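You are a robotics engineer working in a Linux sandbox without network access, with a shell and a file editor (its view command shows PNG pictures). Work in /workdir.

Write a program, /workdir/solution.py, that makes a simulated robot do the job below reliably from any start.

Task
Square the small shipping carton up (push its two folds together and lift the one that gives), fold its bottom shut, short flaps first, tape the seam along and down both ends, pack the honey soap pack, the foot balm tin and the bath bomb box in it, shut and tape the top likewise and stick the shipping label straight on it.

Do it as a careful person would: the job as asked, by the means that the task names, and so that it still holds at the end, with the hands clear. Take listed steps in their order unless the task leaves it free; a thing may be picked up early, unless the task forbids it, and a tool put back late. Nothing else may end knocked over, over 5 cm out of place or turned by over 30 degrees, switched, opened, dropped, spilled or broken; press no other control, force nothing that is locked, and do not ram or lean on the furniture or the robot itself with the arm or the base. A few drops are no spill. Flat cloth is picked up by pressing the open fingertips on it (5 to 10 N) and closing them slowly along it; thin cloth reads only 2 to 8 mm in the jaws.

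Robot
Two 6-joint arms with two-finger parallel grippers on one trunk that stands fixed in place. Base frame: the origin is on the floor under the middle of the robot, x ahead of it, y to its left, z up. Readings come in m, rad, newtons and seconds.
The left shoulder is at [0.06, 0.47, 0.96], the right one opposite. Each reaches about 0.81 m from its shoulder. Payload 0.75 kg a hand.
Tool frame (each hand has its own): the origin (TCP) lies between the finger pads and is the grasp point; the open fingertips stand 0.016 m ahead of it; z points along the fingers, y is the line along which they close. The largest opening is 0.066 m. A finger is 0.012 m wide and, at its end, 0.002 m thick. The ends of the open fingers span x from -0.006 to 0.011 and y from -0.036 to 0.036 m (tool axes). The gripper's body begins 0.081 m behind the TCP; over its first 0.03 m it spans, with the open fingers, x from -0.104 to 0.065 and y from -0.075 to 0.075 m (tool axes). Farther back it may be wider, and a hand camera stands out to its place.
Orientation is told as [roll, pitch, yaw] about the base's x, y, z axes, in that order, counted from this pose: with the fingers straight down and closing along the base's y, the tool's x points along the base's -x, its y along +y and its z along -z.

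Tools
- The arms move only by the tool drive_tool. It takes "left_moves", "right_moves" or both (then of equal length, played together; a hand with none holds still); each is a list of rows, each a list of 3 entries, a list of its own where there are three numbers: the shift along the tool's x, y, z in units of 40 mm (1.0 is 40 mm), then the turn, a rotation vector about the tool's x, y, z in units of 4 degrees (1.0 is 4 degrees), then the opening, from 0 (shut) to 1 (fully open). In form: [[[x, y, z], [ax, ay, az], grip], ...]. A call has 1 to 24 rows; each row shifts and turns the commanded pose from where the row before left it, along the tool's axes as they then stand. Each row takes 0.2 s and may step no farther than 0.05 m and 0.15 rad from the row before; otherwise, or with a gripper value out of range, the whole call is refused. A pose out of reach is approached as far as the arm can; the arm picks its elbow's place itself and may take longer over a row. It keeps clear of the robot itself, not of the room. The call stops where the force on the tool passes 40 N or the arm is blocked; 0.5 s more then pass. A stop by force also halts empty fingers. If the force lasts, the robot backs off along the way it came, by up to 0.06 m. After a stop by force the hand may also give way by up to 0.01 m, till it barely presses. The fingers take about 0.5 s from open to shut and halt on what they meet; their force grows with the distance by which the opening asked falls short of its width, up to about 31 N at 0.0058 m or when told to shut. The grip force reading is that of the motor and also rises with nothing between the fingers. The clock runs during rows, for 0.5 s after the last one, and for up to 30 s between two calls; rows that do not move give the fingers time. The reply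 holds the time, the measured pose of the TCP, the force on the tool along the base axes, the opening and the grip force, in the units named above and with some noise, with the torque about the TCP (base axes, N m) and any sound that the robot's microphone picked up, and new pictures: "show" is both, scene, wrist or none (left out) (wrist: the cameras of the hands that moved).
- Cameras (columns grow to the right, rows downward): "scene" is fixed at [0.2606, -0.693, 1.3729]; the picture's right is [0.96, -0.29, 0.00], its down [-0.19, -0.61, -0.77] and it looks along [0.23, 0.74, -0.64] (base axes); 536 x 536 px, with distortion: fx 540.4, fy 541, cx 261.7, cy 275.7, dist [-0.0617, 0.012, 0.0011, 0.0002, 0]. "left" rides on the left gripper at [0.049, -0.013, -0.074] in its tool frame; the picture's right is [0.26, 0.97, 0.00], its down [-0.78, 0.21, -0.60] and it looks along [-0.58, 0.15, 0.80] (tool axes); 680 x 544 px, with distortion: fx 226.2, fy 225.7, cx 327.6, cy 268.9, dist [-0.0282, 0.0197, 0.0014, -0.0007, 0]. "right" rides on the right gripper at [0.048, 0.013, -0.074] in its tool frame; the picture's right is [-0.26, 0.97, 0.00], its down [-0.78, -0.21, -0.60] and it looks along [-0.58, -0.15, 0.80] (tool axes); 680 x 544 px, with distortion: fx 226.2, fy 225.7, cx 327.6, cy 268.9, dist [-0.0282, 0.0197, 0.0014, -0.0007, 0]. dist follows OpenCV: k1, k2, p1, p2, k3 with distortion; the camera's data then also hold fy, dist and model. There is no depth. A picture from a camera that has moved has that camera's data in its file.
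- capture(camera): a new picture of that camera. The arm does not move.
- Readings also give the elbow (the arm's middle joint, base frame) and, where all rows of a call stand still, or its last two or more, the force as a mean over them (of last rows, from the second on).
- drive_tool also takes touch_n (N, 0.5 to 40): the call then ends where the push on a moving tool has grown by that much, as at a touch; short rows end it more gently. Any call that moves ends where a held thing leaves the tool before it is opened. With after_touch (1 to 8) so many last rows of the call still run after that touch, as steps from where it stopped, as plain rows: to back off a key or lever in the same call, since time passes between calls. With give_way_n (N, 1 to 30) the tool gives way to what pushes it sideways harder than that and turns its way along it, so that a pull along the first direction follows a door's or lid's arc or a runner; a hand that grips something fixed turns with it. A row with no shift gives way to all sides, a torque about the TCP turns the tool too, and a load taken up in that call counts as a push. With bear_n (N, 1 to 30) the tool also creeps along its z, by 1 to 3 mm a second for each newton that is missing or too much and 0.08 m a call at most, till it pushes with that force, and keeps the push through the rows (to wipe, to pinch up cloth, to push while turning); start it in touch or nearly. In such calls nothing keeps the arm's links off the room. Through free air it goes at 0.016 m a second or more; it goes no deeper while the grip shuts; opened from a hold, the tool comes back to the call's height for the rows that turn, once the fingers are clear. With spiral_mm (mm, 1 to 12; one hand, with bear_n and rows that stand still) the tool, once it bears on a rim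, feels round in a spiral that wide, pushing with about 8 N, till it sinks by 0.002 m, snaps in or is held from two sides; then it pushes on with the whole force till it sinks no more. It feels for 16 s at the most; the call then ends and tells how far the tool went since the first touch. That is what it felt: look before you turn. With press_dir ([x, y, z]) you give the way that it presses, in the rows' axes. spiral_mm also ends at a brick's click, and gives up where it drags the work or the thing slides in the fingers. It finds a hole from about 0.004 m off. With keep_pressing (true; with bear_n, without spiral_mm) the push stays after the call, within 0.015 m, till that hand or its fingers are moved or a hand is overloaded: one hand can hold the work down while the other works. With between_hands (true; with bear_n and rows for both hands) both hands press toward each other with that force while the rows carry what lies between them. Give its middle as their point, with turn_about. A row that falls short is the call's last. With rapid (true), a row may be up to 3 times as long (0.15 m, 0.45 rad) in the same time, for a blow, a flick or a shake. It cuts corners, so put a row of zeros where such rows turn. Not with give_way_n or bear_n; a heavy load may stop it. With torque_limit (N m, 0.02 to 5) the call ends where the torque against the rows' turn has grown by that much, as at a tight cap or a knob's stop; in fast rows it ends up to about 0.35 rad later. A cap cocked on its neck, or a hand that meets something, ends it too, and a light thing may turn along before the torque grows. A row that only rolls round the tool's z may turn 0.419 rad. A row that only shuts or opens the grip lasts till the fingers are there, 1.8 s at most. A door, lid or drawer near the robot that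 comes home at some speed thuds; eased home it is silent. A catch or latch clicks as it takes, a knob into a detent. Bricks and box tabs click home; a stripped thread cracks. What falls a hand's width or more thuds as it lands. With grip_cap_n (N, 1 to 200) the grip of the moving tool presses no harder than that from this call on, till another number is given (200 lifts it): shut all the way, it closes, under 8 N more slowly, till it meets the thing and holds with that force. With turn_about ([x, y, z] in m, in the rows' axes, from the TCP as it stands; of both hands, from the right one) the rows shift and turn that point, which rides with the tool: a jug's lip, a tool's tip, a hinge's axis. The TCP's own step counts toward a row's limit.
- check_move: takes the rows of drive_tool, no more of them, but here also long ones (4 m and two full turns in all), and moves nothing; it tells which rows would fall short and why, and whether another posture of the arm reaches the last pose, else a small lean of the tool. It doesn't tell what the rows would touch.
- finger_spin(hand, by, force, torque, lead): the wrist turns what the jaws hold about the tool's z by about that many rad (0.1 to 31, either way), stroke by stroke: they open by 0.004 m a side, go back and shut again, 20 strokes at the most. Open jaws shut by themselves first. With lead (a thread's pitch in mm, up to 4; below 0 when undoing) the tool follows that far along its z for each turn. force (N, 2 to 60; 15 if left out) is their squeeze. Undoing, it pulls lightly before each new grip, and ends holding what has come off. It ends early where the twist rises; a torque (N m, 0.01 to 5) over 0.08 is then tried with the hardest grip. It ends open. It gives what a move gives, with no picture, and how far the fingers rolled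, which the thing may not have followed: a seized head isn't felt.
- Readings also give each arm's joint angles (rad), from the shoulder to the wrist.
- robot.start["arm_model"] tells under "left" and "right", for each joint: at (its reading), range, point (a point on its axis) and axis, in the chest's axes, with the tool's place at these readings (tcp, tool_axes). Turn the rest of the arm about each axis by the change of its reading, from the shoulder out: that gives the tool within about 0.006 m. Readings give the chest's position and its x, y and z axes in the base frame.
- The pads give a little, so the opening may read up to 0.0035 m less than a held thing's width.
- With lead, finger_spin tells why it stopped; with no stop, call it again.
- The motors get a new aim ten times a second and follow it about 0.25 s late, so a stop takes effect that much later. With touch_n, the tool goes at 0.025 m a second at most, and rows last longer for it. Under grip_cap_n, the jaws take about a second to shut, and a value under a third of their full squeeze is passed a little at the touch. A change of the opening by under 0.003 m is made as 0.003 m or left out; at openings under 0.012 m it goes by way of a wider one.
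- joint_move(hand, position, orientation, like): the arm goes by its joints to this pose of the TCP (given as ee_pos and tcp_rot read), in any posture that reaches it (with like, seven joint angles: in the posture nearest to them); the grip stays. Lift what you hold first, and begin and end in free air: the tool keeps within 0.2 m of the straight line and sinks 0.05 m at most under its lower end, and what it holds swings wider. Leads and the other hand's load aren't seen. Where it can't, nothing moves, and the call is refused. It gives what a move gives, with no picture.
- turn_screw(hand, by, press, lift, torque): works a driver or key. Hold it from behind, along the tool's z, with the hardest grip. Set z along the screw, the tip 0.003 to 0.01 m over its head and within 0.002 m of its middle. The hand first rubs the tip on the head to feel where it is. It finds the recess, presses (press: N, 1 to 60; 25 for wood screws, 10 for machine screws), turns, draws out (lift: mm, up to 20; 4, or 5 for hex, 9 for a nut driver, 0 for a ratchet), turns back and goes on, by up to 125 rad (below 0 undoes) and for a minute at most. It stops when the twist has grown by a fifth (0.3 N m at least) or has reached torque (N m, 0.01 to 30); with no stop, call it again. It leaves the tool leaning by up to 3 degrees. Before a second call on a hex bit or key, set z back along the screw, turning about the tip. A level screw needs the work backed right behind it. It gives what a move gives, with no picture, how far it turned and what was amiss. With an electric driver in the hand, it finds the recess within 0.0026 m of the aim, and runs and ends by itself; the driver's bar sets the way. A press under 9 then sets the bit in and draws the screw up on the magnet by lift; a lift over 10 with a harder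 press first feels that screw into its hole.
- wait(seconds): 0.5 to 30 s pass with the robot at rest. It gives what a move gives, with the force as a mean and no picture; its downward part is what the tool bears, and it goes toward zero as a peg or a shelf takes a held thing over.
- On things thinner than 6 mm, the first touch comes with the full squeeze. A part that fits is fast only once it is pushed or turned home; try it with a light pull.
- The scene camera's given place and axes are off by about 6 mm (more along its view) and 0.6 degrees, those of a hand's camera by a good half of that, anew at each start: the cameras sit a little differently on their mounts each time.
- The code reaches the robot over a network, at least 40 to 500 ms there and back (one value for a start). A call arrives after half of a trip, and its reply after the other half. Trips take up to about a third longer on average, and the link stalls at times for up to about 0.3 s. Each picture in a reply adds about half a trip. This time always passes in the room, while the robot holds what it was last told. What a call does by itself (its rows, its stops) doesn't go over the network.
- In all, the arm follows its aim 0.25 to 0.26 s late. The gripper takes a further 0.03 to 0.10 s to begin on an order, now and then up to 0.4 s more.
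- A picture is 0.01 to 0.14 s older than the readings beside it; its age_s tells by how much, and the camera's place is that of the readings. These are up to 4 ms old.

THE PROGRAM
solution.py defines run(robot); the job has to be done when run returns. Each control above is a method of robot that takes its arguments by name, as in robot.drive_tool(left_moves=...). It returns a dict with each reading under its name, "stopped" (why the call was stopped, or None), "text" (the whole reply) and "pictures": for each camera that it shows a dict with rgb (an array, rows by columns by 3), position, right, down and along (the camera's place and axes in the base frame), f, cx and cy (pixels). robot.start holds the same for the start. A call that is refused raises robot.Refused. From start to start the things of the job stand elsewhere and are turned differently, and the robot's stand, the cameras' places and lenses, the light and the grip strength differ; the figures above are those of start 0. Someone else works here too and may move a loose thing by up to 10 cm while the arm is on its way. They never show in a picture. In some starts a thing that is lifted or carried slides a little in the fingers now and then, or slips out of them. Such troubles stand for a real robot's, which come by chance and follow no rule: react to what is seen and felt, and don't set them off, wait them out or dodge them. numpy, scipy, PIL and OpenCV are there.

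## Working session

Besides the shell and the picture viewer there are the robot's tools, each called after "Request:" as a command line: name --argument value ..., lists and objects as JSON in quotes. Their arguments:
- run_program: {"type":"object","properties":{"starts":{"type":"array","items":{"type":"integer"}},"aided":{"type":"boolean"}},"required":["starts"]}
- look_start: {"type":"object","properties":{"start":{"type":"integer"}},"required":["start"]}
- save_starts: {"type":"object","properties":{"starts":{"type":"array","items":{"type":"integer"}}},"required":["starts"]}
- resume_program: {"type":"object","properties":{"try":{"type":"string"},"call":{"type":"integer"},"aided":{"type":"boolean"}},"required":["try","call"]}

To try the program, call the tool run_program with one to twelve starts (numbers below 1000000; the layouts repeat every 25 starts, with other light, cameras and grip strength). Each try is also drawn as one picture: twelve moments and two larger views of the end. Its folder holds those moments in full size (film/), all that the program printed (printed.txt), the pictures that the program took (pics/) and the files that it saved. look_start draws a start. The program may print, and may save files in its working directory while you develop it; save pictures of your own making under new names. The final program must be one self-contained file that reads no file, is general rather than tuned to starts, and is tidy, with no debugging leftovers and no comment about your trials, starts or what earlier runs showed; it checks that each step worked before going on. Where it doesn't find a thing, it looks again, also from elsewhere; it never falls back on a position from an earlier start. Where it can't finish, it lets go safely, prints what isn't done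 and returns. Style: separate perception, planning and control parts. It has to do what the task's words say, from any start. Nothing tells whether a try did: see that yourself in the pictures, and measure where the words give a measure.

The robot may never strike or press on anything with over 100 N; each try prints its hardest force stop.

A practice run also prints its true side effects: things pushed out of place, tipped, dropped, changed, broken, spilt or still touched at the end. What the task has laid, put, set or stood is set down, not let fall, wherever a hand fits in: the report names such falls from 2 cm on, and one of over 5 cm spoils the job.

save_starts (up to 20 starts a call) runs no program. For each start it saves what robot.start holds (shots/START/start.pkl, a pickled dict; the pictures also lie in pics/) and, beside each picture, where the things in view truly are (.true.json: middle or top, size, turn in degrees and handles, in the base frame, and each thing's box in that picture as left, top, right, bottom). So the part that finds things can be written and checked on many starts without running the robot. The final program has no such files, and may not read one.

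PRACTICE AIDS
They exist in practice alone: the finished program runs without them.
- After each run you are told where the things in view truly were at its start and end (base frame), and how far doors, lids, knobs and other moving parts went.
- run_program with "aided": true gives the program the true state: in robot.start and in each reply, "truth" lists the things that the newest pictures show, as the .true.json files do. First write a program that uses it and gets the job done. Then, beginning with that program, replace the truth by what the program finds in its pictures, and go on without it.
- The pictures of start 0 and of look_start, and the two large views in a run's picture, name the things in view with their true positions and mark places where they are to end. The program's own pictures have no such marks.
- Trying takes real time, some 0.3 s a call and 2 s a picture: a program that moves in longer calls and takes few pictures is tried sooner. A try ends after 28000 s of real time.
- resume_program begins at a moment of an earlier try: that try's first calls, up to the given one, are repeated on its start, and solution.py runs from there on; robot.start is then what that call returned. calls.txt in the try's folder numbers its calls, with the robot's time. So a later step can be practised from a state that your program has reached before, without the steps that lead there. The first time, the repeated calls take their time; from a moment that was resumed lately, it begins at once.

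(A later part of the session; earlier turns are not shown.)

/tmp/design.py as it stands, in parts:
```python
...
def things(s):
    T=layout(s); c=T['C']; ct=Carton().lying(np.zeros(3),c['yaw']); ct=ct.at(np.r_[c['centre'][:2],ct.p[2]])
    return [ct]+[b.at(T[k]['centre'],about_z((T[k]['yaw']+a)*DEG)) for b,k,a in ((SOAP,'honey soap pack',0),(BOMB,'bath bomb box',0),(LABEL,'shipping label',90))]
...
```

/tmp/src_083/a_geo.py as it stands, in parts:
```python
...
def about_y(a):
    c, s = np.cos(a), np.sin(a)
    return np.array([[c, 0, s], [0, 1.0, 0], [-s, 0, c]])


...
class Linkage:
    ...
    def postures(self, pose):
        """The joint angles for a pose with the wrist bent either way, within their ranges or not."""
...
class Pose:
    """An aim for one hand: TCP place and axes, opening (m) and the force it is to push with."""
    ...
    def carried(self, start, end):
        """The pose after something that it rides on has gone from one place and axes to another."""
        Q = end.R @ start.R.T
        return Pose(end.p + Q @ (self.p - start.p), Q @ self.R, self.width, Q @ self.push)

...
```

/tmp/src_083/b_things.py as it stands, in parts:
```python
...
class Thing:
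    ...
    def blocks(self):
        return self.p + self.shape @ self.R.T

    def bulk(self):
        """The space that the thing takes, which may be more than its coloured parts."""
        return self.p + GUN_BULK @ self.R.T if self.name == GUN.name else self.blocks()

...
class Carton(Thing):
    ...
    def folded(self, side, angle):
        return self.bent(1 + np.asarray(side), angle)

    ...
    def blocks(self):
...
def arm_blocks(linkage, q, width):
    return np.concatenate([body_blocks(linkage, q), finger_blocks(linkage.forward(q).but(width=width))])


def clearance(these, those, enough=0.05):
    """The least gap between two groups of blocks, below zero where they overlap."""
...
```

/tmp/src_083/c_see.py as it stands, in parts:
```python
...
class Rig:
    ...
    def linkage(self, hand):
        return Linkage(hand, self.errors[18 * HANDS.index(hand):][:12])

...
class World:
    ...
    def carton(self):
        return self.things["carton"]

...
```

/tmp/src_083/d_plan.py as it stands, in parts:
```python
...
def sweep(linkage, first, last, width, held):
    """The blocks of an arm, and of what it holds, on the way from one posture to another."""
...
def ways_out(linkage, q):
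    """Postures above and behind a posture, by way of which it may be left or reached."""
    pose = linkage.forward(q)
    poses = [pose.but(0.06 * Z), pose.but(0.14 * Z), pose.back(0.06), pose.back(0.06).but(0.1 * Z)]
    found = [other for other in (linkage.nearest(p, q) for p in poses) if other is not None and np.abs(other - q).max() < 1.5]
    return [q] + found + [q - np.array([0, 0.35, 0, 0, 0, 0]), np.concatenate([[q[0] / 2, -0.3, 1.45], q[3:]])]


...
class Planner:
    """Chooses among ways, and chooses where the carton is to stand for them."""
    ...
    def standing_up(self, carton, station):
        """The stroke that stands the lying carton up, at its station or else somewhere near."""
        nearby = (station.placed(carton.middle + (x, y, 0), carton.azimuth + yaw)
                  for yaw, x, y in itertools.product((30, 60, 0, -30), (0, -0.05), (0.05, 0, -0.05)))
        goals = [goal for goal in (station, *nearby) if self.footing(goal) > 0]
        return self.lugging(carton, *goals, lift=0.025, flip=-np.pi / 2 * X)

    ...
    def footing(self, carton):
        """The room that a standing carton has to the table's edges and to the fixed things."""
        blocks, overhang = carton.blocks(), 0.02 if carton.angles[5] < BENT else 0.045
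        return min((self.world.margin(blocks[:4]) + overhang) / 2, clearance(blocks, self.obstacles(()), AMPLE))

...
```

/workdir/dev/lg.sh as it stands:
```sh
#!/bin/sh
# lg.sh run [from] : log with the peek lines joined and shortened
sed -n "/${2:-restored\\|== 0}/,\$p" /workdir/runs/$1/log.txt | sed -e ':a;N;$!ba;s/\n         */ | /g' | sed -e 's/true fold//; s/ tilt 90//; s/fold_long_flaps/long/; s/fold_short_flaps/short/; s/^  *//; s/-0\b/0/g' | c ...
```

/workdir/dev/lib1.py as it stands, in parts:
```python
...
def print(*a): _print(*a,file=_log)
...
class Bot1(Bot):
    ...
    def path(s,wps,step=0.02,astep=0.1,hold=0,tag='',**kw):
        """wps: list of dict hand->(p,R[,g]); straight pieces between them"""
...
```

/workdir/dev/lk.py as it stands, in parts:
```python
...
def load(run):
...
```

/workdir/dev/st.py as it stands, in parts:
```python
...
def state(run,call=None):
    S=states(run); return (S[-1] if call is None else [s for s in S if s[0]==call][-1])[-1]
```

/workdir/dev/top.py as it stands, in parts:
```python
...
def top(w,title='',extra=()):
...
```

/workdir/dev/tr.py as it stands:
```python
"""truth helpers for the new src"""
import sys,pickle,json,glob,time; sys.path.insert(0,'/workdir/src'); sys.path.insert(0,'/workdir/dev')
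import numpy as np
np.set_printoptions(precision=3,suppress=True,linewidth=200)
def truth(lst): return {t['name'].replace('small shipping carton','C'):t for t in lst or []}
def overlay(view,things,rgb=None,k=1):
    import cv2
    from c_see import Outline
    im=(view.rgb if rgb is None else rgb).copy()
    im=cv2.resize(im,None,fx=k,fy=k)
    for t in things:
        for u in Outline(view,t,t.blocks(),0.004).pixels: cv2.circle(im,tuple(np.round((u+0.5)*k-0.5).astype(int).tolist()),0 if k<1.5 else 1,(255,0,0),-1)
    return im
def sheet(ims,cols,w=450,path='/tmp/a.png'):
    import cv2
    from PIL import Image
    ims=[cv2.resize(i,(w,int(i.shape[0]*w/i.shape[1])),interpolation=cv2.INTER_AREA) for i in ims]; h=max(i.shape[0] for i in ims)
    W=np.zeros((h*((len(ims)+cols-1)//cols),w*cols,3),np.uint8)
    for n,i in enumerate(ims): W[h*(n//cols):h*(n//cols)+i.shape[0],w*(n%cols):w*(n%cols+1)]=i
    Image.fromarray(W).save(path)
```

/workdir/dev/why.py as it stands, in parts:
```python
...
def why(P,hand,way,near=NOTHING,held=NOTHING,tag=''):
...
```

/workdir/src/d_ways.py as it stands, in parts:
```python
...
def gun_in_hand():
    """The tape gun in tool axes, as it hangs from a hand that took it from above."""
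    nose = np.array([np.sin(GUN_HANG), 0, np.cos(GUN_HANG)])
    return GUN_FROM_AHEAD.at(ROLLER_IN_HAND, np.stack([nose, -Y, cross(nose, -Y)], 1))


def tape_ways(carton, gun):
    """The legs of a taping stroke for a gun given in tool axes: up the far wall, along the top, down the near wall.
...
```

```bash
cd /workdir; sh dev/lg.sh 084_start10 '== 3' 260 | head -40; cat dev/pic.py
```

```text
== 3 stand it up #363 t537 cpu65
confirm #372 t562 carton [336 -222 818] az-99.0 [81 0 0 0 1] err[-3 -3 0]~1  80.5 [0 0 0 0] [0 0 0 0] yaw -98.0 tilt 0 agree 0.86 0s
ready for bring #375 left room 3 to [415 -230 818] -100
lug:241 #376 L[244 -100 839] lag[2 0 3] a0.5 w35.7 F[0 5 0]
lug:241 #377 L[244 -101 839] lag[2 2 3] a0.4 w2.6 F[0 2 1]
lug:242 #378 L[325 -106 840] lag[3 -1 2] a0.6 w2.3 F[-1 5 2]
lug:244 #379 L[325 -106 837] lag[3 0 5] a0.7 w36.5 F[-1 2 1]
lug:245 #380 L[287 -103 859] lag[1 0 1] a0.5 w36.5 F[1 -6 -1]
locate #390 t585 carton [420 -231 817] az-99.6 [80 0 0 1 1] err[-2 -4 0]~1  79.9 [0 0 0 1] [? 0 0 0] yaw -99.0 tilt 0 agree 0.95 1s
confirm #400 t599 carton [421 -231 817] az-100.1 [80 0 0 1 1] err[-1 -4 0]~2  79.9 [0 0 0 1] [0 0 0 0] yaw -99.0 tilt 0 agree 0.87 0s
ready for stand_up #403 left room 8 to [355 -45 866] -45
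lug:241 #404 L[314 -200 891] lag[0 1 1] a0.3 w36.0 F[-1 4 1]
lug:241 #405 L[314 -200 891] lag[0 1 1] a0.4 w2.6 F[-1 3 2]
lug:242 #407 L[398 -15 1027] lag[10 22 -50] a7.5 w2.6 F[-1 -6 16]
lug:244 #408 L[407 5 976] lag[1 2 1] a0.2 w35.7 F[-2 -1 3]
lug:245 #409 L[399 17 1017] lag[-1 -1 0] a0.1 w35.7 F[0 -1 -2]
locate #418 t631 None  6s
expected carton [355 -45 866] az-45.0 [90 0 0 0 0] err[-46 -25 -19]~35  82.0 [0 -1 0 1] [1 -35 ? 0] yaw -55.0 tilt 71
locate #426 t646 None  10s
expected carton [355 -45 866] az-45.0 [90 0 0 0 0] err[-51 -13 -18]~35  77.9 [0 0 -1 1] [2 -34 0 ?] yaw -51.0 tilt 70
locate #434 t671 None  14s
expected carton [355 -45 866] az-45.0 [90 0 0 0 0] err[-52 37 -18]~28  77.0 [0 0 -1 1] [2 -33 ? 0] yaw -39.0 tilt 70
locate #442 t698 None  15s
expected carton [355 -45 866] az-45.0 [90 0 0 0 0] err[-49 31 -20]~48  76.7 [0 ? 0 1] [2 0 0 ?] yaw -50.0 tilt 58
locate #452 t730 None  14s
expected carton [355 -45 866] az-45.0 [90 0 0 0 0] err[14 93 35]~96  58.0 [0 ? -33 ?] [1 ? 0 ?] yaw -65.0 tilt 26
locate #464 t767 None  14s
expected carton [355 -45 866] az-45.0 [90 0 0 0 0] err[12 92 38]~95  55.4 [1 ? 0 ?] [2 ? 0 ?] yaw -65.0 tilt 25
locate #477 t804 None  16s
expected carton [355 -45 866] az-45.0 [90 0 0 0 0] err[12 93 39]~96  55.1 [1 ? 0 ?] [? ? 1 ?] yaw -66.0 tilt 25
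locate #490 t846 None  19s
expected carton [355 -45 866] az-45.0 [90 0 0 0 0] err[12 93 39]~97  55.1 [1 ? 0 ?] [1 ? 0 ?] yaw -66.0 tilt 25
locate #500 t879 None  21s
expected carton [355 -45 866] az-45.0 [90 0 0 0 0] err[12 91 40]~97  55.1 [1 ? -33 ?] [1 ? 0 ?] yaw -66.0 tilt 24
!! FAILED the carton is not to be found find:108 < find:109 < find_carton:114 < changing:122 < __exit__:148 < stand_up:73 #501
let_go:181 #503 L[321 440 1090] lag[-1 1 -4] a0.7 w65.8 F[1 0 0]
free_hands:324 #504 L[316 441 1150] lag[-1 2 0] a0.2 w65.8 F[-1 0 -2]
let_go:181 #505 R[316 -449 1083] lag[0 0 0] a0.4 w66.1 F[0 0 0]
free_hands:324 #506 R[312 -448 1141] lag[0 -1 2] a0.4 w66.1 F[-1 0 -2]
locate #514 t916 None  4s
"""pic.py COLS RUN start:call:cam ... -> /tmp/a.png"""
import sys; sys.path.insert(0,'/workdir/dev')
from lk import *
from tr import *
ims=[]
for s,call,cam in [a.split(':') for a in sys.argv[3:]]:
    d=f'/workdir/runs/{sys.argv[2]}_start{s}/'
    files=sorted(glob.glob(d+'pics/*.png'),key=lambda p:int(os.path.basename(p).split('_')[0]))
    caps=[int(l.split()[0]) for l in open(d+'calls.txt') if l.split()[-1]=='capture']
    m=[(c,f) for c,f in zip(caps[::-1],files[::-1]) if c<=int(call) and cam in os.path.basename(f)]
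    print(s,m[0][0],end='; '); ims.append(np.array(Image.open(m[0][1]).convert('RGB')))
sheet(ims,int(sys.argv[1]),min(680,1350//int(sys.argv[1])))
```

```bash
cd /workdir; python3 dev/pic.py 3 084 10:400:scene 10:400:left 10:418:scene 10:418:left 10:418:right 10:452:scene; grep -n "^40[3-9]\|^41[0-2]" runs/084_start10/calls.txt | cut -c1-200; cat runs/084_start10/printed.txt | head
```

```text
10 398; 10 399; 10 416; 10 417; 10 418; 10 416; 403:403 604.1 s drive_tool
404:404 605.9 s drive_tool
405:405 607.6 s drive_tool
406:406 613.1 s drive_tool
407:407 617.8 s drive_tool
408:408 619.5 s drive_tool
409:409 620.8 s drive_tool
410:410 623.2 s joint_move
411:411 625.6 s joint_move
412:412 626.7 s drive_tool
gave up at stand it up
```

View /tmp/a.png

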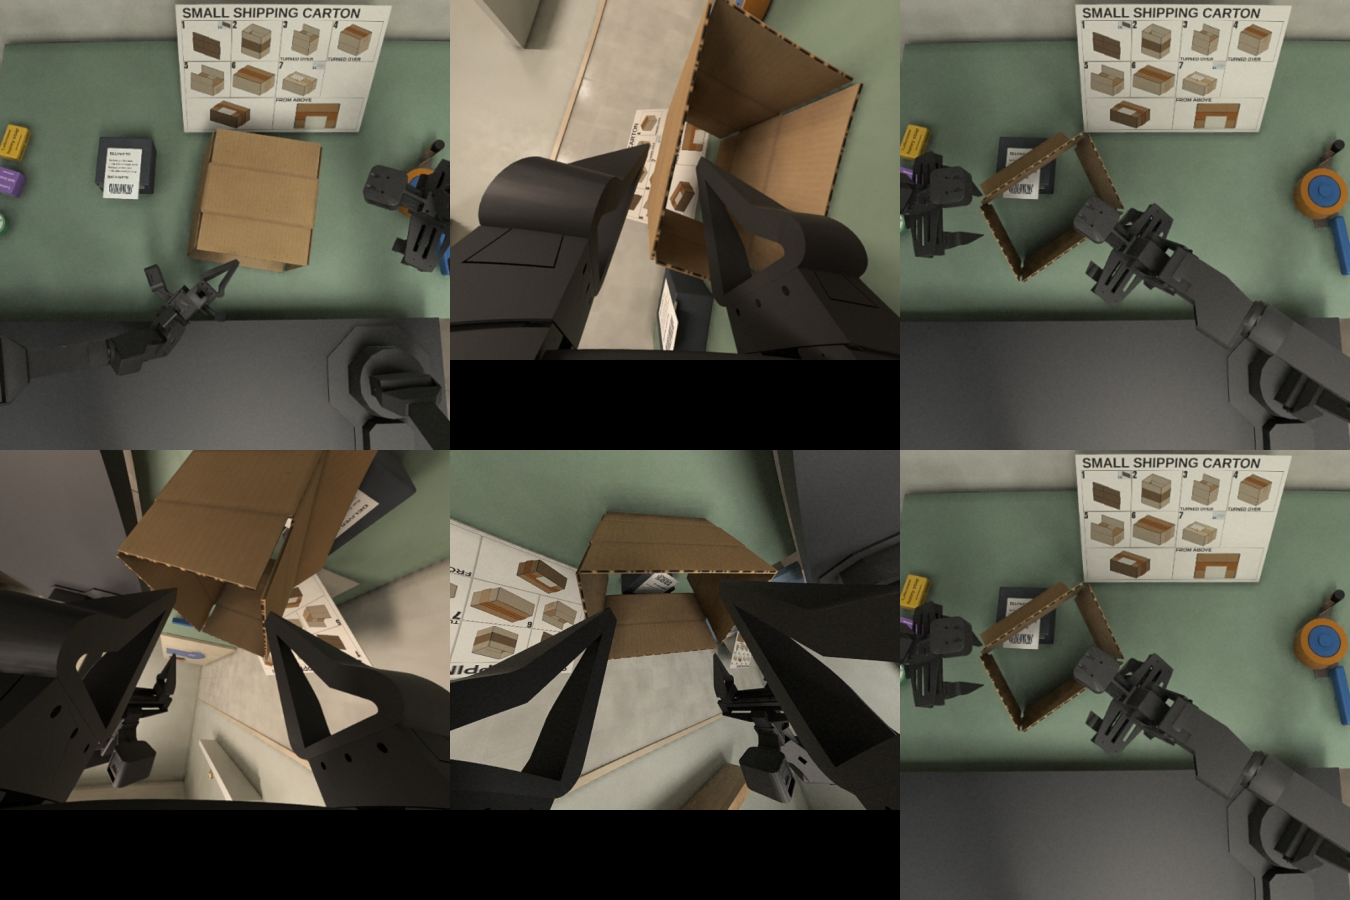

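```bash
cd /workdir; sh dev/lg.sh 084_start21 '== 5' 230 | tail -62 | cut -c1-200; tail -1 runs/084_start13/log.txt; tail -1 runs/084_start14/log.txt; cat dev/st.py dev/lk.py
```

```text
== 5 fold the long flaps of the bottom #457 t706 cpu69
confirm #464 t716 carton [494 -6 864] az-72.9 [90 0 2 100 98] err[0 2 -2]~1  90.0 [1 1 97 95] [1 ? 0 0] yaw -73.0 agree 0.83 0s
ready for bring #466 right room 12 to [505 -72 864] -44
lug:241 #467 R[422 -31 976] lag[0 2 -1] a0.4 w36.0 F[3 4 1]
lug:241 #468 R[421 -32 976] lag[0 2 -1] a0.3 w2.4 F[1 0 1]
lug:242 #469 R[453 -127 976] lag[0 0 -1] a0.5 w2.4 F[-1 1 2]
lug:244 #470 R[453 -127 976] lag[0 0 0] a0.5 w36.2 F[1 0 0]
lug:245 #471 R[460 -133 1015] lag[-1 0 0] a0.3 w36.2 F[-4 -2 -2]
locate #479 t738 carton [509 -73 864] az-43.8 [88 -1 2 100 98] err[1 2 -2]~1  87.4 [0 1 97 95] [1 0 ? 0] yaw -44.0 agree 0.94 1s
confirm #491 t753 carton [509 -72 864] az-44.1 [88 -1 2 100 98] err[1 3 -2]~1  87.4 [0 1 97 95] [1 0 0 0] yaw -44.0 agree 0.93 0s
ready for long #496 left room 12 
fork:124 #497 L[540 0 971] lag[2 1 3] a0.6 w36.0 F[-4 3 0]
fork:124 #498 L[542 0 972] lag[1 1 2] a0.2 w2.4 F[-2 2 0]
crease:98 #511 R[447 -97 910] lag[-1 0 -2] a0.7 w66.0 F[-4 -3 8] L[547 2 971] lag[-4 -1 3] a0.5 w2.4 F[2 -1 0]
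press [0 0 1] #513 R[447 -97 909] lag[-1 0 0] a0.6 w66.0 F[0 -1 11]
fork:128 #514 L[547 3 970] lag[-5 -3 3] a0.4 w36.5 F[2 -2 1]
fork:129 #515 L[535 12 1017] lag[-4 -2 -3] a0.9 w36.5 F[3 -4 0]
crease:98 #537 L[533 2 908] lag[-8 -5 -2] a1.3 w66.0 F[3 1 7] R[447 -97 910] lag[-1 1 0] a0.6 w66.0 F[-3 -3 11]
press [0 0 3] #539 L[533 2 908] lag[-8 -6 0] a1.4 w66.0 F[6 -4 10]
fork:136 #541 R[432 -149 965] lag[1 -1 0] a0.8 w66.0 F[1 2 0] L[520 58 958] lag[1 1 -2] a0.4 w66.0 F[4 -2 0]
locate #551 t838 carton [503 -67 863] az-43.1 [92 52 53 100 98] err[1 1 -3]~1  92.2 [53 53 97 95] [1 1 0 ?] yaw -43.0 agree 0.92 1s
== 6 tape the seam of the bottom #551 t838 cpu75
confirm #557 t847 tape gun [605 -547 768] 0 err[4 3 -1] yaw 0.0 tilt 0 agree 0.76 0s
ready for fetch_gun #558 right room 6 
fetch_gun:141 #559 R[551 -565 760] lag[0 0 0] a0.1 w45.8 F[0 -1 2]
fetch_gun:142 #560 R[550 -566 759] lag[1 1 1] a0.2 w22.1 F[-2 1 2]
fetch_gun:146 #561 R[550 -566 838] lag[1 1 3] a0.3 w21.8 F[0 0 -5]
fetch_gun:148 #562 R[551 -567 1020] lag[0 2 0] a0.1 w21.6 F[-4 0 -6]
REFUSED joint_move it found no way there; nothing moved
glide:217 #566 R[598 -249 1219] lag[3 1 -7] a0.5 w21.6 F[2 0 -5]
gun_in_view #576 t882 tape gun [641 -219 1114] 74 err[6 0 -5] yaw 73.0 tilt 100 agree 0.63 2s
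!! FAILED the seam is out of reach as the tape gun hangs sight_gun:171 < tape:200 #576
let_go:181 #578 L[466 -39 1126] lag[1 2 2] a0.5 w66.0 F[-1 2 0]
free_hands:324 #579 L[449 -18 1173] lag[1 -1 -2] a0.4 w66.0 F[0 0 0]
REFUSED joint_move it found no way there; nothing moved
glide:217 #583 R[551 -565 1020] lag[0 0 1] a0.2 w21.6 F[0 0 -4]
put_back:191 #584 R[554 -567 897] lag[-3 2 -6] a1.1 w21.6 F[-1 0 3]
put_back:193 #585 R[552 -567 765] lag[-1 2 -1] a0.4 w21.6 F[0 0 0]
let_go:181 #586 R[552 -567 765] lag[-1 2 0] a0.4 w45.6 F[1 0 1]
put_back:196 #587 R[553 -568 872] lag[-2 3 -1] a0.6 w45.6 F[1 0 0]
locate #595 t921 carton [503 -67 863] az-43.0 [93 52 53 100 98] err[1 1 -3]~1  92.2 [53 53 97 95] [1 1 ? 0] yaw -43.0 agree 0.97 0s
locate #601 t927 tape gun [601 -539 768] 11 err[3 3 -1] yaw 11.0 tilt 0 agree 0.65 1s
!! FAILED the carton cannot be brought into reach bring:276 < tape:198 #601
let_go:181 #603 L[427 23 1045] lag[1 0 5] a0.9 w66.0 F[0 0 0]
free_hands:324 #604 L[417 35 1099] lag[0 0 1] a0.3 w66.0 F[1 1 -1]
let_go:181 #605 R[632 -580 955] lag[-1 3 -1] a0.5 w65.8 F[-2 1 0]
free_hands:324 #606 R[616 -576 1011] lag[1 0 0] a0.2 w65.8 F[1 0 -1]
locate #614 t944 carton [503 -67 863] az-43.1 [93 52 53 100 98] err[1 1 -3]~1  92.2 [53 53 97 95] [1 1 ? 0] yaw -43.0 agree 0.97 0s
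!! FAILED the carton cannot be brought into reach bring:276 < tape:198 #614
== end #614 t944 cpu82
== end #1375 t2028 cpu110
== end #1478 t1918 cpu117
"""load checkpoints of a run"""
import sys; sys.path.insert(0,'/workdir/dev')
from tr import *
from g_job import *
def states(run):
    out=[]
    with open(sorted(glob.glob(f'/workdir/runs/{run}*'),key=len)[0]+'/state.pkl','rb') as f:
        while True:
            try: out.append(pickle.load(f))
            except EOFError: return out
def state(run,call=None):
    S=states(run); return (S[-1] if call is None else [s for s in S if s[0]==call][-1])[-1]
"""looks of a run: load(run) -> list of dict(name,call,args,views(),truth,result)"""
import sys; sys.path.insert(0,'/workdir/dev')
from st import *
from PIL import Image
import os,re
def load(run):
    d=sorted(glob.glob(f'/workdir/runs/{run}*'),key=len)[0]+'/'; out=[]
    with open(d+'looks.pkl','rb') as f:
        while True:
            try: name,n,args,vs,errors,T,r=pickle.load(f)
            except EOFError: break
            out.append(dict(name=name,call=n,args=args,vs=vs,errors=errors,truth=T,result=r,dir=d))
    order=sorted({v[2] for o in out for v in o['vs']})
    files=sorted(glob.glob(d+'pics/*.png'),key=lambda p:int(os.path.basename(p).split('_')[0]))
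    caps=[int(l.split()[0]) for l in open(d+'calls.txt') if l.split()[-1]=='capture']
    files=files[-len(caps):] if len(files)>=len(caps) else files
    m=dict(zip(caps[-len(files):],files))
    for o in out: o['files']=[m.get(v[2]) for v in o['vs']]
    return out
def views(o):
    rig=Rig(); rig.errors=o['errors']; V=[]
    for (cam,q,call,hue,*known),f in zip(o['vs'],o['files']):
        assert cam in f,(cam,f)
        j=json.load(open(f[:-4]+'.json')); j=j.get('camera',j) if isinstance(j.get('camera'),dict) else j
        j['rgb']=np.array(Image.open(f).convert('RGB')); v=rig.place(View(cam,j,q,hue)); v.rgb=j['rgb']; v.known=known[0] if known else {}; V.append(v)
    return V
def at(L,call): return [o for o in L if o['call']==call][-1]
```

```bash
cd /workdir; cat dev/top.py | head -40; cat > /tmp/h.py <<'E'
import sys; sys.path.insert(0,'/workdir/dev')
from lk import *
import glob
for d in sorted(glob.glob('/workdir/runs/084_start*')+glob.glob('/workdir/runs/072_start*')):
    run=os.path.basename(d); o=[]
    try: L=load(run)
    except Exception as e: print(run,e); continue
    for l in L:
        if l['name']=='gun_in_view':
            g=l['result']; o.append(f"#{l['call']} {np.arctan2(g.R[0,0],g.R[2,0])/DEG:.0f} {(g.p*1e3).round().astype(int)}")
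    print(run,*o)
E
OMP_NUM_THREADS=1 python3 /tmp/h.py
```

```text
"""top view drawings"""
import sys; sys.path.insert(0,'/workdir/dev')
from worlds import *
K=420
def px(p): return np.stack([(0.55-p[...,1])*K,(0.95-p[...,0])*K],-1)
def draw(im,blocks,col,fill=False):
    for b in blocks:
        h=cv2.convexHull(px(b).astype(np.int32))
        cv2.fillConvexPoly(im,h,col) if fill else cv2.polylines(im,[h],True,col,1)
def top(w,title='',extra=()):
    im=np.full((int(0.85*K),int(1.3*K),3),255,np.uint8)
    yy,xx=np.meshgrid(0.55-np.arange(im.shape[1])/K,0.95-np.arange(im.shape[0])/K)
    im[(np.stack([xx,yy],-1)@w.edges[:,:2].T+w.edges[:,2]).max(-1)<0]=(215,235,215)
    draw(im,TRUNK,(90,90,90),True)
    for h in HANDS: cv2.circle(im,tuple(px(SHOULDER[h]).astype(int).tolist()),int(0.6*K),(170,170,170),1)
    draw(im,w.leaflet.blocks(),(230,200,200),True); pass
    for n,t in w.things.items():
        if n=='carton': draw(im,t.blocks(),(150,100,40))
        else: draw(im,t.bulk(),{'h':(230,200,0),'b':(160,60,200),'f':(0,160,80),'l':(250,250,250),'t':(40,80,220)}[n[0]] if n!='feeder' else (60,60,60),True)
    for b,c in extra: draw(im,b,c)
    cv2.putText(im,title,(5,20),0,0.7,(0,0,0),2)
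    return im
if __name__=='__main__':
    sheet([top(world(s),str(s)) for s in range(25)],5,380)
072_start0 #642 55 [169  33 108] #1150 52 [165  32 118]
072_start1 [Errno 2] No such file or directory: '/workdir/runs/072_start1/looks.pkl'
072_start12 #617 59 [174  34  99] #627 57 [170  33 103] #1118 58 [174  33 101] #1129 56 [170  31 105]
072_start13
072_start18 #651 44 [145  31 141] #662 43 [144  30 141] #1195 45 [150  30 136] #1204 45 [149  30 135]
072_start2 #580 60 [172  32  94] #590 59 [168  32  98] #1074 55 [163  33 111]
072_start20 [Errno 2] No such file or directory: '/workdir/runs/072_start20/looks.pkl'
072_start4 #618 42 [142  30 144]
072_start5 #1079 44 [147  31 137] #1090 45 [148  31 136] #1219 45 [149  33 133] #1230 45 [149  32 132]
072_start7 [Errno 2] No such file or directory: '/workdir/runs/072_start7/looks.pkl'
072_start8 [Errno 2] No such file or directory: '/workdir/runs/072_start8/looks.pkl'
072_start9 [Errno 2] No such file or directory: '/workdir/runs/072_start9/looks.pkl'
084_start10
084_start12 #615 58 [174  33  97] #626 58 [174  32  99]
084_start13 #638 55 [170  33 106] #733 55 [171  34 109] #1235 56 [171  34 105]
084_start14 #604 43 [146  32 143] #615 43 [144  33 142] #708 42 [141  33 145] #1215 42 [141  33 144] #1310 42 [144  33 143]
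084_start17 #535 43 [144  32 140] #546 42 [137  32 143]
084_start21 #576 42 [140  32 146]
084_start22
084_start23
084_start3 #639 41 [140  33 147] #650 42 [141  34 145] #1155 42 [140  34 143] #1251 41 [139  34 143] #1350 41 [140  33 147] #1449 42 [142  33 142] #1579 41 [139  34 141] #1684 42 [143  33 144] #1777 42 [142  33 140] #1919 41 [139  33 145] #2021 41 [138  34 146] #2124 42 [141  34 144]
084_start4
084_start5 #564 64 [182  32  75] #574 65 [184  31  74] #682 43 [148  30 132] #693 44 [150  30 134] #791 43 [145  30 136] #885 44 [150  30 130] #1001 48 [158  31 125] #1097 44 [152  31 131] #1191 57 [174  32  97] #1200 58 [177  31  96] #1314 42 [143  31 135] #1323 43 [146  31 138] #1418 44 [148  31 133] #1514 60 [177  32  89] #1524 60 [178  32  88]
084_start6
```

```bash
cd /workdir; cat dev/why.py; cat > /tmp/h.py <<'E'
import sys; sys.path.insert(0,'/workdir/dev')
from st import *
from top import top
ims=[]
for run,call in (('084_start21',None),('084_start6',None),('084_start10',403),('084_start23',None),('084_start4',None),('084_start3',None)):
    s=state(run,call); ims.append(top(s['world'],run,[(s['folding_station'].blocks(),(255,0,0))]))
sheet(ims,3,450)
E
OMP_NUM_THREADS=1 python3 /tmp/h.py
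```

```text
"""which constraint binds"""
import sys; sys.path.insert(0,'/workdir/dev')
from top import *
from d_plan import *
NAMES=['rail','cube','block','mount','wrist','fore']
def why(P,hand,way,near=NOTHING,held=NOTHING,tag=''):
    L=P.linkage[hand]; sl=[L.slack(p) for p in way]
    if min(sl)<0: print(tag,hand,'slack',(np.array(sl)*1e3).round()); return
    for qs in np.unwrap([L.postures(p) for p in way],axis=0).swapaxes(0,1):
        lim=np.minimum(qs-JOINT_MIN,JOINT_MAX-qs).min(0)
        if lim.min()<-0.3: print(tag,hand,'  limits q%d %.0f'%(lim.argmin()+1,lim.min()/DEG)); continue
        B=np.array([body_blocks(L,q) for q in qs]); C=np.array([[clearance(b[None],np.concatenate([near,TABLE_TOP])) for b in bb] for bb in B]); i,j=np.unravel_index(C.argmin(),C.shape)
        A=np.concatenate([B.reshape(-1,8,3)]+[np.concatenate([finger_blocks(p),p.p+held@p.R.T]) for p in way])
        print(tag,hand,f'slack {min(sl)*1e3:.0f} leeway {leeway(qs)*1e3:.0f} (lim q{lim.argmin()+1} {lim.min()/DEG:.0f}, q5 {qs[:,4].min()/DEG:.0f}..{qs[:,4].max()/DEG:.0f} q4 {qs[:,3].min()/DEG:.0f}..{qs[:,3].max()/DEG:.0f} q6 {qs[:,5].min()/DEG:.0f}..{qs[:,5].max()/DEG:.0f}) near {C.min()*1e3:.0f} {NAMES[j]}@{i}/{len(way)} trunk {clearance(A,TRUNK)*1e3:.0f} leaflet {clearance(A,P.world.leaflet.blocks())*1e3:.0f} feeder {clearance(A,P.world.things['feeder'].blocks())*1e3:.0f}')
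def closing(P,c):
    shut=c.folded(range(4),90)
    for w in hold_ways(shut): why(P,'left',w,shut.blocks(),tag='hold')
    for w in hook_ways(c,FAR): why(P,'right',w,c.folded(FAR,170).blocks(),tag='hookF')
    for w in hook_ways(c,NEAR): why(P,'left',w,c.folded([NEAR,FAR],[170,90]).blocks(),tag='hookN')
    g=gun_in_hand(); why(P,'right',sum(tape_ways(shut,g),[]),shut.blocks(),g.bulk(),'tape')
    for w in steady_ways(shut): why(P,'left',w,shut.blocks(),tag='steady')
    for w in fork_ways(c,LEFT,0): why(P,'left',w,shut.blocks(),tag='forkL')
    for w in fork_ways(c,RIGHT,0): why(P,'right',w,shut.blocks(),tag='forkR')
BOTTOM=Carton().bent(0,90); TOP=Carton().bent(0,90).bent([5,6,7,8],90).folded([0,1],-35)
if __name__=='__main__':
    s,x,y,az=map(float,sys.argv[1:5]); P=Planner(world(int(s)))
    closing(P,(TOP if sys.argv[5:] else BOTTOM).standing(np.array([x,y]),az))
```

View /tmp/a.png

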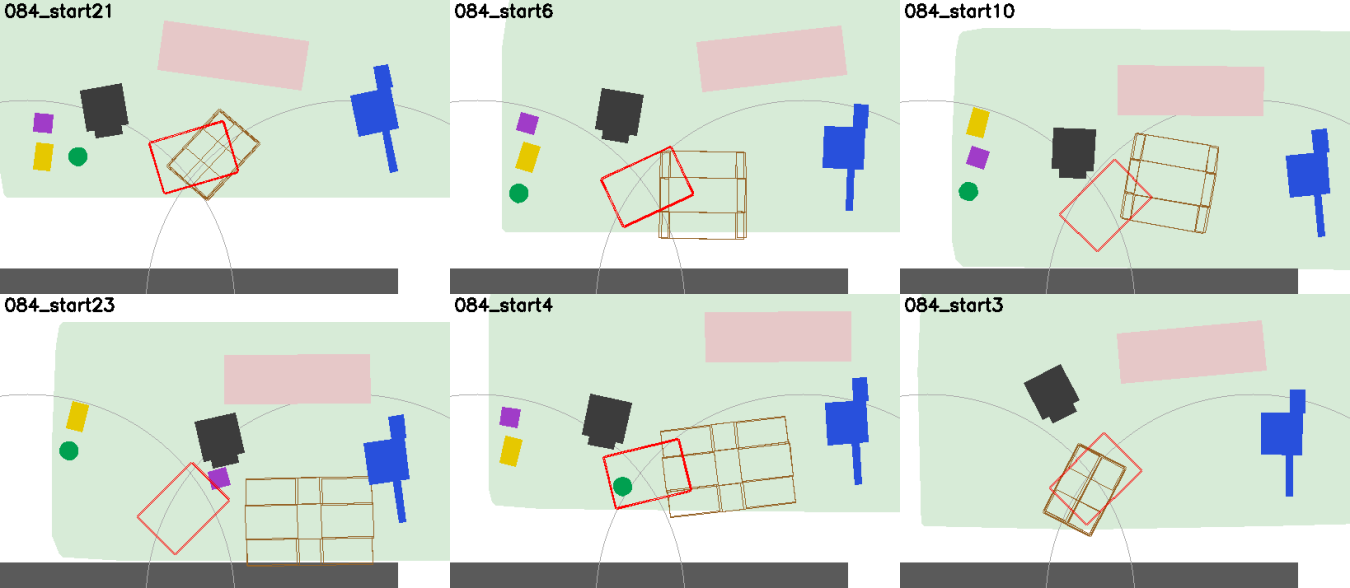

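```bash
cd /workdir; cat > /tmp/h.py <<'E'
import sys; sys.path.insert(0,'/workdir/dev')
from st import *
from why import why
s=state('084_start21',576) if 0 else state('084_start21'); w=s['world']; P=Planner(w); c=w.carton.folded(range(4),90)
g0=gun_in_hand()
for a in (42,51,60):
    g=g0.carried(ORIGIN,Pose(np.zeros(3),about_y((a-51.2)*DEG)))
    print(a,g.p.round(3))
    why(P,'right',[p for x,y in tape_ways(c,g) for p in x+y],c.blocks(),g.bulk(),'tape')
print('footing',P.footing(c))
s=state('084_start6'); w=s['world']; P=Planner(w); c=w.carton
k=P.standing_up(c,s['folding_station']); print(k.room,k.hand,(k.postures[0]/DEG).round(),k.way[0].p,k.way[0].R[:,2])
L=P.linkage['left']; obs=np.concatenate([TABLE_TOP,P.fixed]+[t.bulk() for n,t in w.things.items() if n!='label'])
for q in ways_out(L,k.postures[0]): print((q/DEG).round(),[round(clearance(arm_blocks(L,q,wd),obs)*1e3) for wd in (OPEN,0.036)],[round(clearance(sweep(L,q,k.postures[0],wd,NOTHING),obs)*1e3) for wd in (OPEN,0.036)])
E
OMP_NUM_THREADS=1 python3 /tmp/h.py; sh dev/lg.sh 084_start23 '== 1' 200 | tail -22;  sh dev/lg.sh 084_start3 '== 5' 200 | head -32
```

```text
42 [0.143 0.032 0.144]
tape right slack [-24. -12.   7.  12. -10. -14. -25. -14.  -9.  -6.  16.  30.  30.  24.   2. -23. -16. -10.   6.  12.   7. -10.]
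51 [0.164 0.032 0.12 ]
tape right slack 4 leeway 30 (lim q2 21, q5 47..76 q4 -71..35 q6 -36..34) near 50 rail@0/22 trunk 50 leaflet 50 feeder 50
tape right   limits q4 -76
60 [0.18  0.032 0.093]
tape right slack 32 leeway 29 (lim q2 28, q5 31..62 q4 -81..50 q6 -50..46) near 50 rail@0/22 trunk 50 leaflet 50 feeder 50
tape right   limits q4 -87
footing 0.005281488769887979
0.0032647701567936637 right [ 71. -11. 161. -77.  39. 144.] [ 0.238 -0.299  0.861] [ 0.67   0.115 -0.734]
[ 71. -11. 161. -77.  39. 144.] [8, 8] [8, 8]
[ 71. -27. 156. -56.  46. 115.] [21, 21] [8, 8]
[ 71. -38. 144. -43.  60.  94.] [40, 40] [8, 8]
[ 87. -27. 159. -53.  54. 128.] [-16, -16] [-16, -16]
[ 87. -41. 145. -42.  72. 104.] [14, 26] [3, 3]
[ 71. -31. 161. -77.  39. 144.] [16, 16] [8, 8]
[ 35. -17.  83. -77.  39. 144.] [50, 50] [8, 8]
!! FAILED the left hand does not hold what it should check_grip:178 < take:171 < move_good:199 < park:221 < clear_table:230 #135
let_go:181 #137 L[419 -79 798] lag[-5 8 -20] a2.3 w19.9 F[0 0 10]
free_hands:324 #138 L[413 -57 849] lag[0 1 -2] a0.2 w19.9 F[2 -2 -1]
let_go:181 #139 R[322 -446 1087] lag[2 0 1] a0.1 w65.9 F[1 0 1]
free_hands:324 #140 R[316 -448 1145] lag[0 0 2] a0.3 w65.9 F[-1 -1 -2]
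locate #148 t223 carton [292 -345 744] az-89.0 [0 0 0 0 0] err[2 -2 -2]~3  2.0 [0 0 ? 0] [0 0 ? 0] yaw -90.0 tilt 0 agree 0.85 1s
confirm #156 t234 bath bomb [417 -82 761] 15 err[2 0 0] yaw 15.0 tilt 0 agree 0.86 0s
ready for take #160 left room 2 to [420 300 763] 110
take:169 #161 L[427 -86 830] lag[-13 15 -52] a5.7 w65.9 F[-2 3 23]
take:170 #162 L[421 -79 798] lag[-7 8 -21] a2.3 w0.0 F[0 0 10]
!! FAILED the left hand does not hold what it should check_grip:178 < take:171 < move_good:199 < park:221 < clear_table:230 #162
let_go:181 #164 L[421 -79 798] lag[-7 9 -20] a2.5 w19.9 F[-1 -1 10]
free_hands:324 #165 L[414 -57 847] lag[0 0 -2] a0.3 w19.9 F[2 -1 -3]
let_go:181 #166 R[250 -399 953] lag[1 -1 1] a0.0 w65.9 F[0 0 0]
free_hands:324 #167 R[244 -406 1010] lag[0 0 1] a0.2 w65.9 F[0 0 -2]
locate #175 t261 carton [292 -344 745] az-89.1 [1 0 0 0 0] err[2 -1 -2]~2  2.0 [0 0 ? 0] [0 0 ? 0] yaw -90.0 tilt 0 agree 0.84 1s
confirm #183 t271 bath bomb [417 -82 761] 15 err[2 0 0] yaw 15.0 tilt 0 agree 0.91 0s
ready for take #188 left room 2 to [445 275 763] 153
take:169 #189 L[426 -86 828] lag[-12 16 -51] a5.5 w65.9 F[-1 2 22]
take:170 #190 L[422 -79 797] lag[-8 8 -20] a2.2 w0.0 F[-1 0 11]
!! FAILED the left hand does not hold what it should check_grip:178 < take:171 < move_good:199 < park:221 < clear_table:230 #190
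== end #190 t285 cpu38
== 5 fold the long flaps of the bottom #465 t722 cpu74
confirm #472 t731 carton [408 -79 865] az-64.6 [92 0 3 94 94] err[3 0 -1]~1  92.4 [0 1 98 96] [1 0 0 0] yaw -64.0 agree 0.92 0s
ready for bring #475 right room 12 to [415 -90 865] -41
lug:241 #476 R[339 -114 974] lag[1 -1 1] a0.4 w35.8 F[0 0 1]
lug:241 #477 R[339 -114 973] lag[1 -1 3] a0.4 w2.2 F[0 -1 5]
lug:242 #478 R[367 -151 975] lag[0 1 0] a0.1 w2.2 F[2 1 1]
lug:244 #479 R[368 -151 976] lag[-1 1 0] a0.3 w36.2 F[1 2 1]
lug:245 #480 R[366 -152 1015] lag[1 2 1] a0.1 w36.2 F[0 0 -2]
locate #489 t756 carton [423 -96 865] az-42.0 [88 -2 3 94 94] err[3 -1 -1]~1  87.4 [0 1 98 96] [1 0 ? 0] yaw -42.0 agree 0.96 1s
confirm #500 t770 carton [423 -94 865] az-41.7 [88 -2 3 94 94] err[4 1 -1]~1  87.4 [0 1 98 96] [1 0 0 0] yaw -42.0 agree 0.91 0s
ready for long #505 left room 12 
fork:124 #506 L[473 -42 975] lag[2 1 0] a0.2 w35.8 F[0 0 1]
fork:124 #507 L[475 -42 975] lag[0 1 0] a0.5 w2.6 F[-2 0 4]
crease:98 #521 R[385 -143 909] lag[-1 0 0] a0.4 w65.6 F[-4 -4 9] L[480 -38 974] lag[-5 -3 1] a0.5 w2.6 F[1 1 6]
press [0 0 0] #522 R[386 -142 909] lag[-2 0 0] a0.4 w65.9 F[-2 -3 12]
fork:128 #523 L[479 -39 972] lag[-4 -2 3] a0.6 w36.5 F[1 -1 0]
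fork:129 #524 L[462 -33 1018] lag[1 1 -3] a0.2 w36.5 F[0 0 -2]
STOP stopped in row 4 (right hand): the held thing left the tool; the commanded pose is now the #534 left[482 -13 959] F[-1 2 1] right[397 -146 913] F[-1 0 3]
!! FAILED a hand has met something on its way steer:168 < crease:97 < fork:132 < long:118 #541
let_go:181 #543 L[469 -40 946] lag[-5 1 -18] a1.9 w65.9 F[1 0 6]
free_hands:324 #544 L[460 -22 1007] lag[6 5 -13] a1.1 w65.6 F[1 -1 -1]
let_go:181 #545 R[386 -142 910] lag[-1 0 -1] a0.6 w65.9 F[-1 -1 5]
STOP stopped in row 3 (right hand): the held thing left the tool; the commanded pose is now the #546 left[449 -26 1003] F[1 -1 0] right[393 -155 943] F[0 1 -1]
free_hands:324 #547 R[383 -161 970] lag[-2 -1 -9] a1.1 w65.3 F[0 0 0]
locate #556 t851 carton [429 -94 864] az-41.0 [88 51 27 94 94] err[3 -1 -2]~1  87.4 [53 27 98 96] [0 0 0 0] yaw -41.0 agree 0.96 1s
confirm #569 t869 carton [429 -93 864] az-41.1 [88 51 27 94 94] err[4 0 -2]~1  87.4 [53 27 98 96] [0 0 ? 0] yaw -41.0 agree 0.97 0s
ready for long #573 left room 12 
crease:98 #581 R[386 -139 908] lag[0 1 1] a0.2 w65.6 F[-2 -3 6]
press [0 0 -1] #583 R[387 -138 908] lag[-2 0 0] a0.4 w65.9 F[-1 -2 12]
crease:98 #600 L[471 -38 907] lag[-7 -5 -1] a1.3 w65.9 F[0 3 8] R[387 -138 908] lag[-1 0 0] a0.1 w65.9 F[-2 -3 12]
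press [0 0 0] #601 L[471 -38 907] lag[-7 -5 -1] a1.2 w65.9 F[1 2 12]
fork:136 #603 R[353 -177 971] lag[-1 1 -1] a0.3 w65.3 F[3 1 0] L[458 18 958] lag[-1 0 -2] a0.4 w65.9 F[4 -2 0]
```

```bash
cd /workdir; for s in 12 17 22; do echo "-- $s"; sh dev/lg.sh 084_start$s '== 6' 170 | grep -v "let_go\|free_hands\|expected" | head -24 | grep -n "fetch_gun:14[2-8]\|STOP\|heard\|gun\|FAILED" | head -12; done; grep -h "expected tape gun" runs/084_start{12,17,22}/log.txt | awk 'NR%6==1' | cut -c1-150; grep -h "STOP.*left the tool" runs/084_*/log.txt runs/072_*/log.txt | wc -l
```

```text
-- 12
2:confirm #598 t874 tape gun [479 -551 769] 5 err[0 2 0] yaw 5.0 tilt 0 agree 0.81 0s
3:ready for fetch_gun #599 right room 12 
4:fetch_gun:141 #600 R[426 -575 762] lag[2 0 0] a0.2 w45.9 F[1 0 1]
5:fetch_gun:142 #601 R[426 -574 762] lag[1 0 0] a0.3 w21.8 F[0 0 6]
6:fetch_gun:146 #602 R[425 -575 839] lag[2 1 3] a0.7 w21.8 F[0 0 -5]
7:fetch_gun:148 #603 R[427 -575 1023] lag[0 1 -1] a0.4 w21.8 F[1 0 -6]
8:gun_in_view #615 t901 tape gun [579 -190 1116] -161 err[-2 2 -2] yaw -164.0 tilt 83 agree 0.49 2s
9:gun_in_view #626 t915 tape gun [584 -182 1110] 146 err[-2 2 -3] yaw 145.0 agree 0.47 2s
17:roller in hand [172 20 97] | [-2 2 -3]~1  89.1 [91 91 97 95] [1 ? ? 0] yaw -34.0 tape gun [599 -156 988] 144 err[7 -4 -2] yaw 134.0 tilt 91
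18:heard rip, rip #650 roller[128 0 -1]
21:heard rip #652 roller[105 -3 14]
23:roller in hand [174 20 99] | [-2 2 -2]~1  89.1 [91 91 97 95] [1 ? ? 0] yaw -34.0 tape gun [571 -139 1064] 147 err[9 -6 -2] yaw 138.0 tilt 91
-- 17
2:confirm #518 t846 tape gun [549 -525 769] -6 err[3 -1 0] yaw -6.0 tilt 0 agree 0.69 0s
3:ready for fetch_gun #519 right room 12 
4:fetch_gun:141 #520 R[494 -537 761] lag[0 0 1] a0.1 w46.4 F[0 0 0]
5:fetch_gun:142 #521 R[494 -537 761] lag[0 0 1] a0.2 w21.7 F[1 0 4]
6:fetch_gun:146 #522 R[493 -538 840] lag[1 0 2] a0.3 w21.7 F[0 0 -6]
7:fetch_gun:148 #523 R[494 -537 1022] lag[0 0 -1] a0.5 w21.7 F[1 -1 -5]
8:gun_in_view #535 t874 tape gun [530 -235 1114] 83 err[5 -2 -2] yaw 82.0 tilt 99 agree 0.52 2s
9:gun_in_view #546 t890 tape gun [526 -239 1120] 126 err[6 1 -1] yaw 129.0 tilt 91 agree 0.56 2s
17:roller in hand [135 18 141] | [4 1 -1]~1  90.6 [91 91 96 96] [1 ? ? 0] yaw -40.0 tape gun [544 -216 989] 138 err[15 -5 2] yaw 142.0 tilt 90
18:heard rip, rip #572 roller[126 -1 -4]
21:heard rip #574 roller[105 -3 17]
23:roller in hand [138 18 145] | [4 1 -1]~1  90.6 [91 91 96 97] [1 ? ? 0] yaw -40.0 tape gun [517 -199 1066] 143 err[17 -8 -1] yaw 150.0 tilt 89
-- 22
2:confirm #607 t813 tape gun [417 -631 769] 22 err[6 2 0] yaw 22.0 tilt 0 agree 0.72 0s
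3:ready for fetch_gun #610 right room 12 
4:fetch_gun:141 #611 R[373 -669 762] lag[2 0 -1] a0.3 w46.0 F[0 0 2]
5:fetch_gun:142 #612 R[373 -669 762] lag[2 0 0] a0.3 w21.7 F[0 0 4]
6:fetch_gun:146 #613 R[372 -669 838] lag[2 1 4] a0.4 w21.9 F[0 -1 -6]
7:fetch_gun:148 #614 R[374 -670 1022] lag[0 1 0] a0.1 w21.7 F[1 0 -6]
8:STOP stopped (right hand): the held thing left the tool; the commanded pose is now the measured #616 left[320 446 1086] F[0 0 0] right[496 -396 1111] F[-1 -2 -1]
9:!! FAILED a move was stopped: stopped (right hand): the held thing left the tool; the commanded pose is now the measured one take:122 < swing:212 < travel:48 < begin:134 
22:!! FAILED the tape gun is not to be found find:108 < find:109 < recover:338 #713
     expected tape gun [479 -551 769] 5 err[133 -13 2] yaw 25.0 tilt 174
     expected tape gun [479 -551 769] 5 err[133 -13 2] yaw 25.0 tilt 174
     expected tape gun [479 -551 769] 5
     expected tape gun [479 -551 769] 5 err[133 -13 2] yaw 25.0 tilt 174
     expected tape gun [549 -525 769] -6
     expected tape gun [549 -525 769] -6
     expected tape gun [549 -525 769] -6
     expected tape gun [417 -631 769] 22
     expected tape gun [417 -631 769] 22 err[-52 -169 2] yaw 73.0 tilt 176
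     expected tape gun [417 -631 769] 22 err[-52 -169 2] yaw 73.0 tilt 176
12
```

```bash
cd /workdir; for f in runs/084_*/log.txt runs/072_*/log.txt; do grep -h "FAILED.*left the tool\|FAILED.*does not hold" $f | sed -e 's/.*measured one//; s/.*should//' | cut -c1-150 | sed "s|^|$(echo $f | cut -d/ -f2) |"; done; grep -h -B3 "FAILED.*left the tool" runs/084_start{12,17}/log.txt | cut -c1-170
```

```text
084_start10  take:122 < drive:148 < follow:134 < follow:63 < move_good:201 < park:221 < clear_table:230 #160
084_start12  take:122 < drive:148 < follow:134 < follow:63 < move_good:201 < park:221 < clear_table:230 #104
084_start12  take:122 < swing:212 < travel:48 < put_back:189 < stow_gun:155 < finish_seam:226 #681
084_start17  take:122 < swing:212 < travel:48 < put_back:189 < stow_gun:155 < finish_seam:226 #601
084_start22  take:122 < swing:212 < travel:48 < begin:134 < sight_gun:167 < tape:200 #616
084_start23  check_grip:178 < take:171 < move_good:199 < park:221 < clear_table:230 #135
084_start23  check_grip:178 < take:171 < move_good:199 < park:221 < clear_table:230 #162
084_start23  check_grip:178 < take:171 < move_good:199 < park:221 < clear_table:230 #190
084_start4  take:122 < drive:148 < follow:134 < follow:63 < move_good:201 < park:221 < clear_table:230 #106
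084_start4  take:122 < drive:148 < follow:134 < follow:63 < move_good:201 < park:221 < clear_table:230 #291
084_start5  check_grip:178 < take:171 < move_good:199 < park:221 < clear_table:230 #131
072_start0  check_grip:164 < take:157 < move_good:172 < park:194 < clear_table:203 #103
072_start0  take:121 < follow:144 < follow:61 < crease:92 < fold_long_flaps:124 #537
072_start12  take:121 < follow:144 < follow:61 < return_gun:148 < tape:213 #1182
072_start4  take:121 < follow:144 < follow:61 < glide:208 < swing:200 < travel:47 < return_gun:146 < free_hands:292 < recover:295 #623
072_start5  check_grip:164 < take:157 < move_good:172 < park:194 < clear_table:203 #102
    take:169 #102 L[380 108 767] lag[1 -1 1] a0.2 w66.0 F[0 0 0]
    take:170 #103 L[379 108 767] lag[1 -1 1] a0.2 w49.3 F[0 0 3]
      STOP stopped in row 11 (left hand): the held thing left the tool; the commanded pose is now the #104 left[407 192 872] F[2 -2 -1] right[318 -448 1086] F[1 -0 1]
!! FAILED a move was stopped: stopped in row 11 (left hand): the held thing left the tool; the commanded pose is now the measured one take:122 < drive:148 < follow:134 < 
--
== 7 put the gun back and check the seam of the bottom #679 t1004 cpu72
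      heard thud #681 roller[420 -313 14]
      STOP stopped (right hand): the held thing left the tool; the commanded pose is now the measured #681 left[508 11 960] F[1 -0 0] right[443 -566 1037] F[-1 2 -1]
!! FAILED a move was stopped: stopped (right hand): the held thing left the tool; the commanded pose is now the measured one take:122 < swing:212 < travel:48 < put_back:1
--
== 7 put the gun back and check the seam of the bottom #599 t991 cpu70
      heard thud #601 roller[388 -132 -10]
      STOP stopped (right hand): the held thing left the tool; the commanded pose is now the measured #601 left[482 -36 968] F[-2 1 -1] right[502 -484 1063] F[-1 2 -2]
!! FAILED a move was stopped: stopped (right hand): the held thing left the tool; the commanded pose is now the measured one take:122 < swing:212 < travel:48 < put_back:1
```

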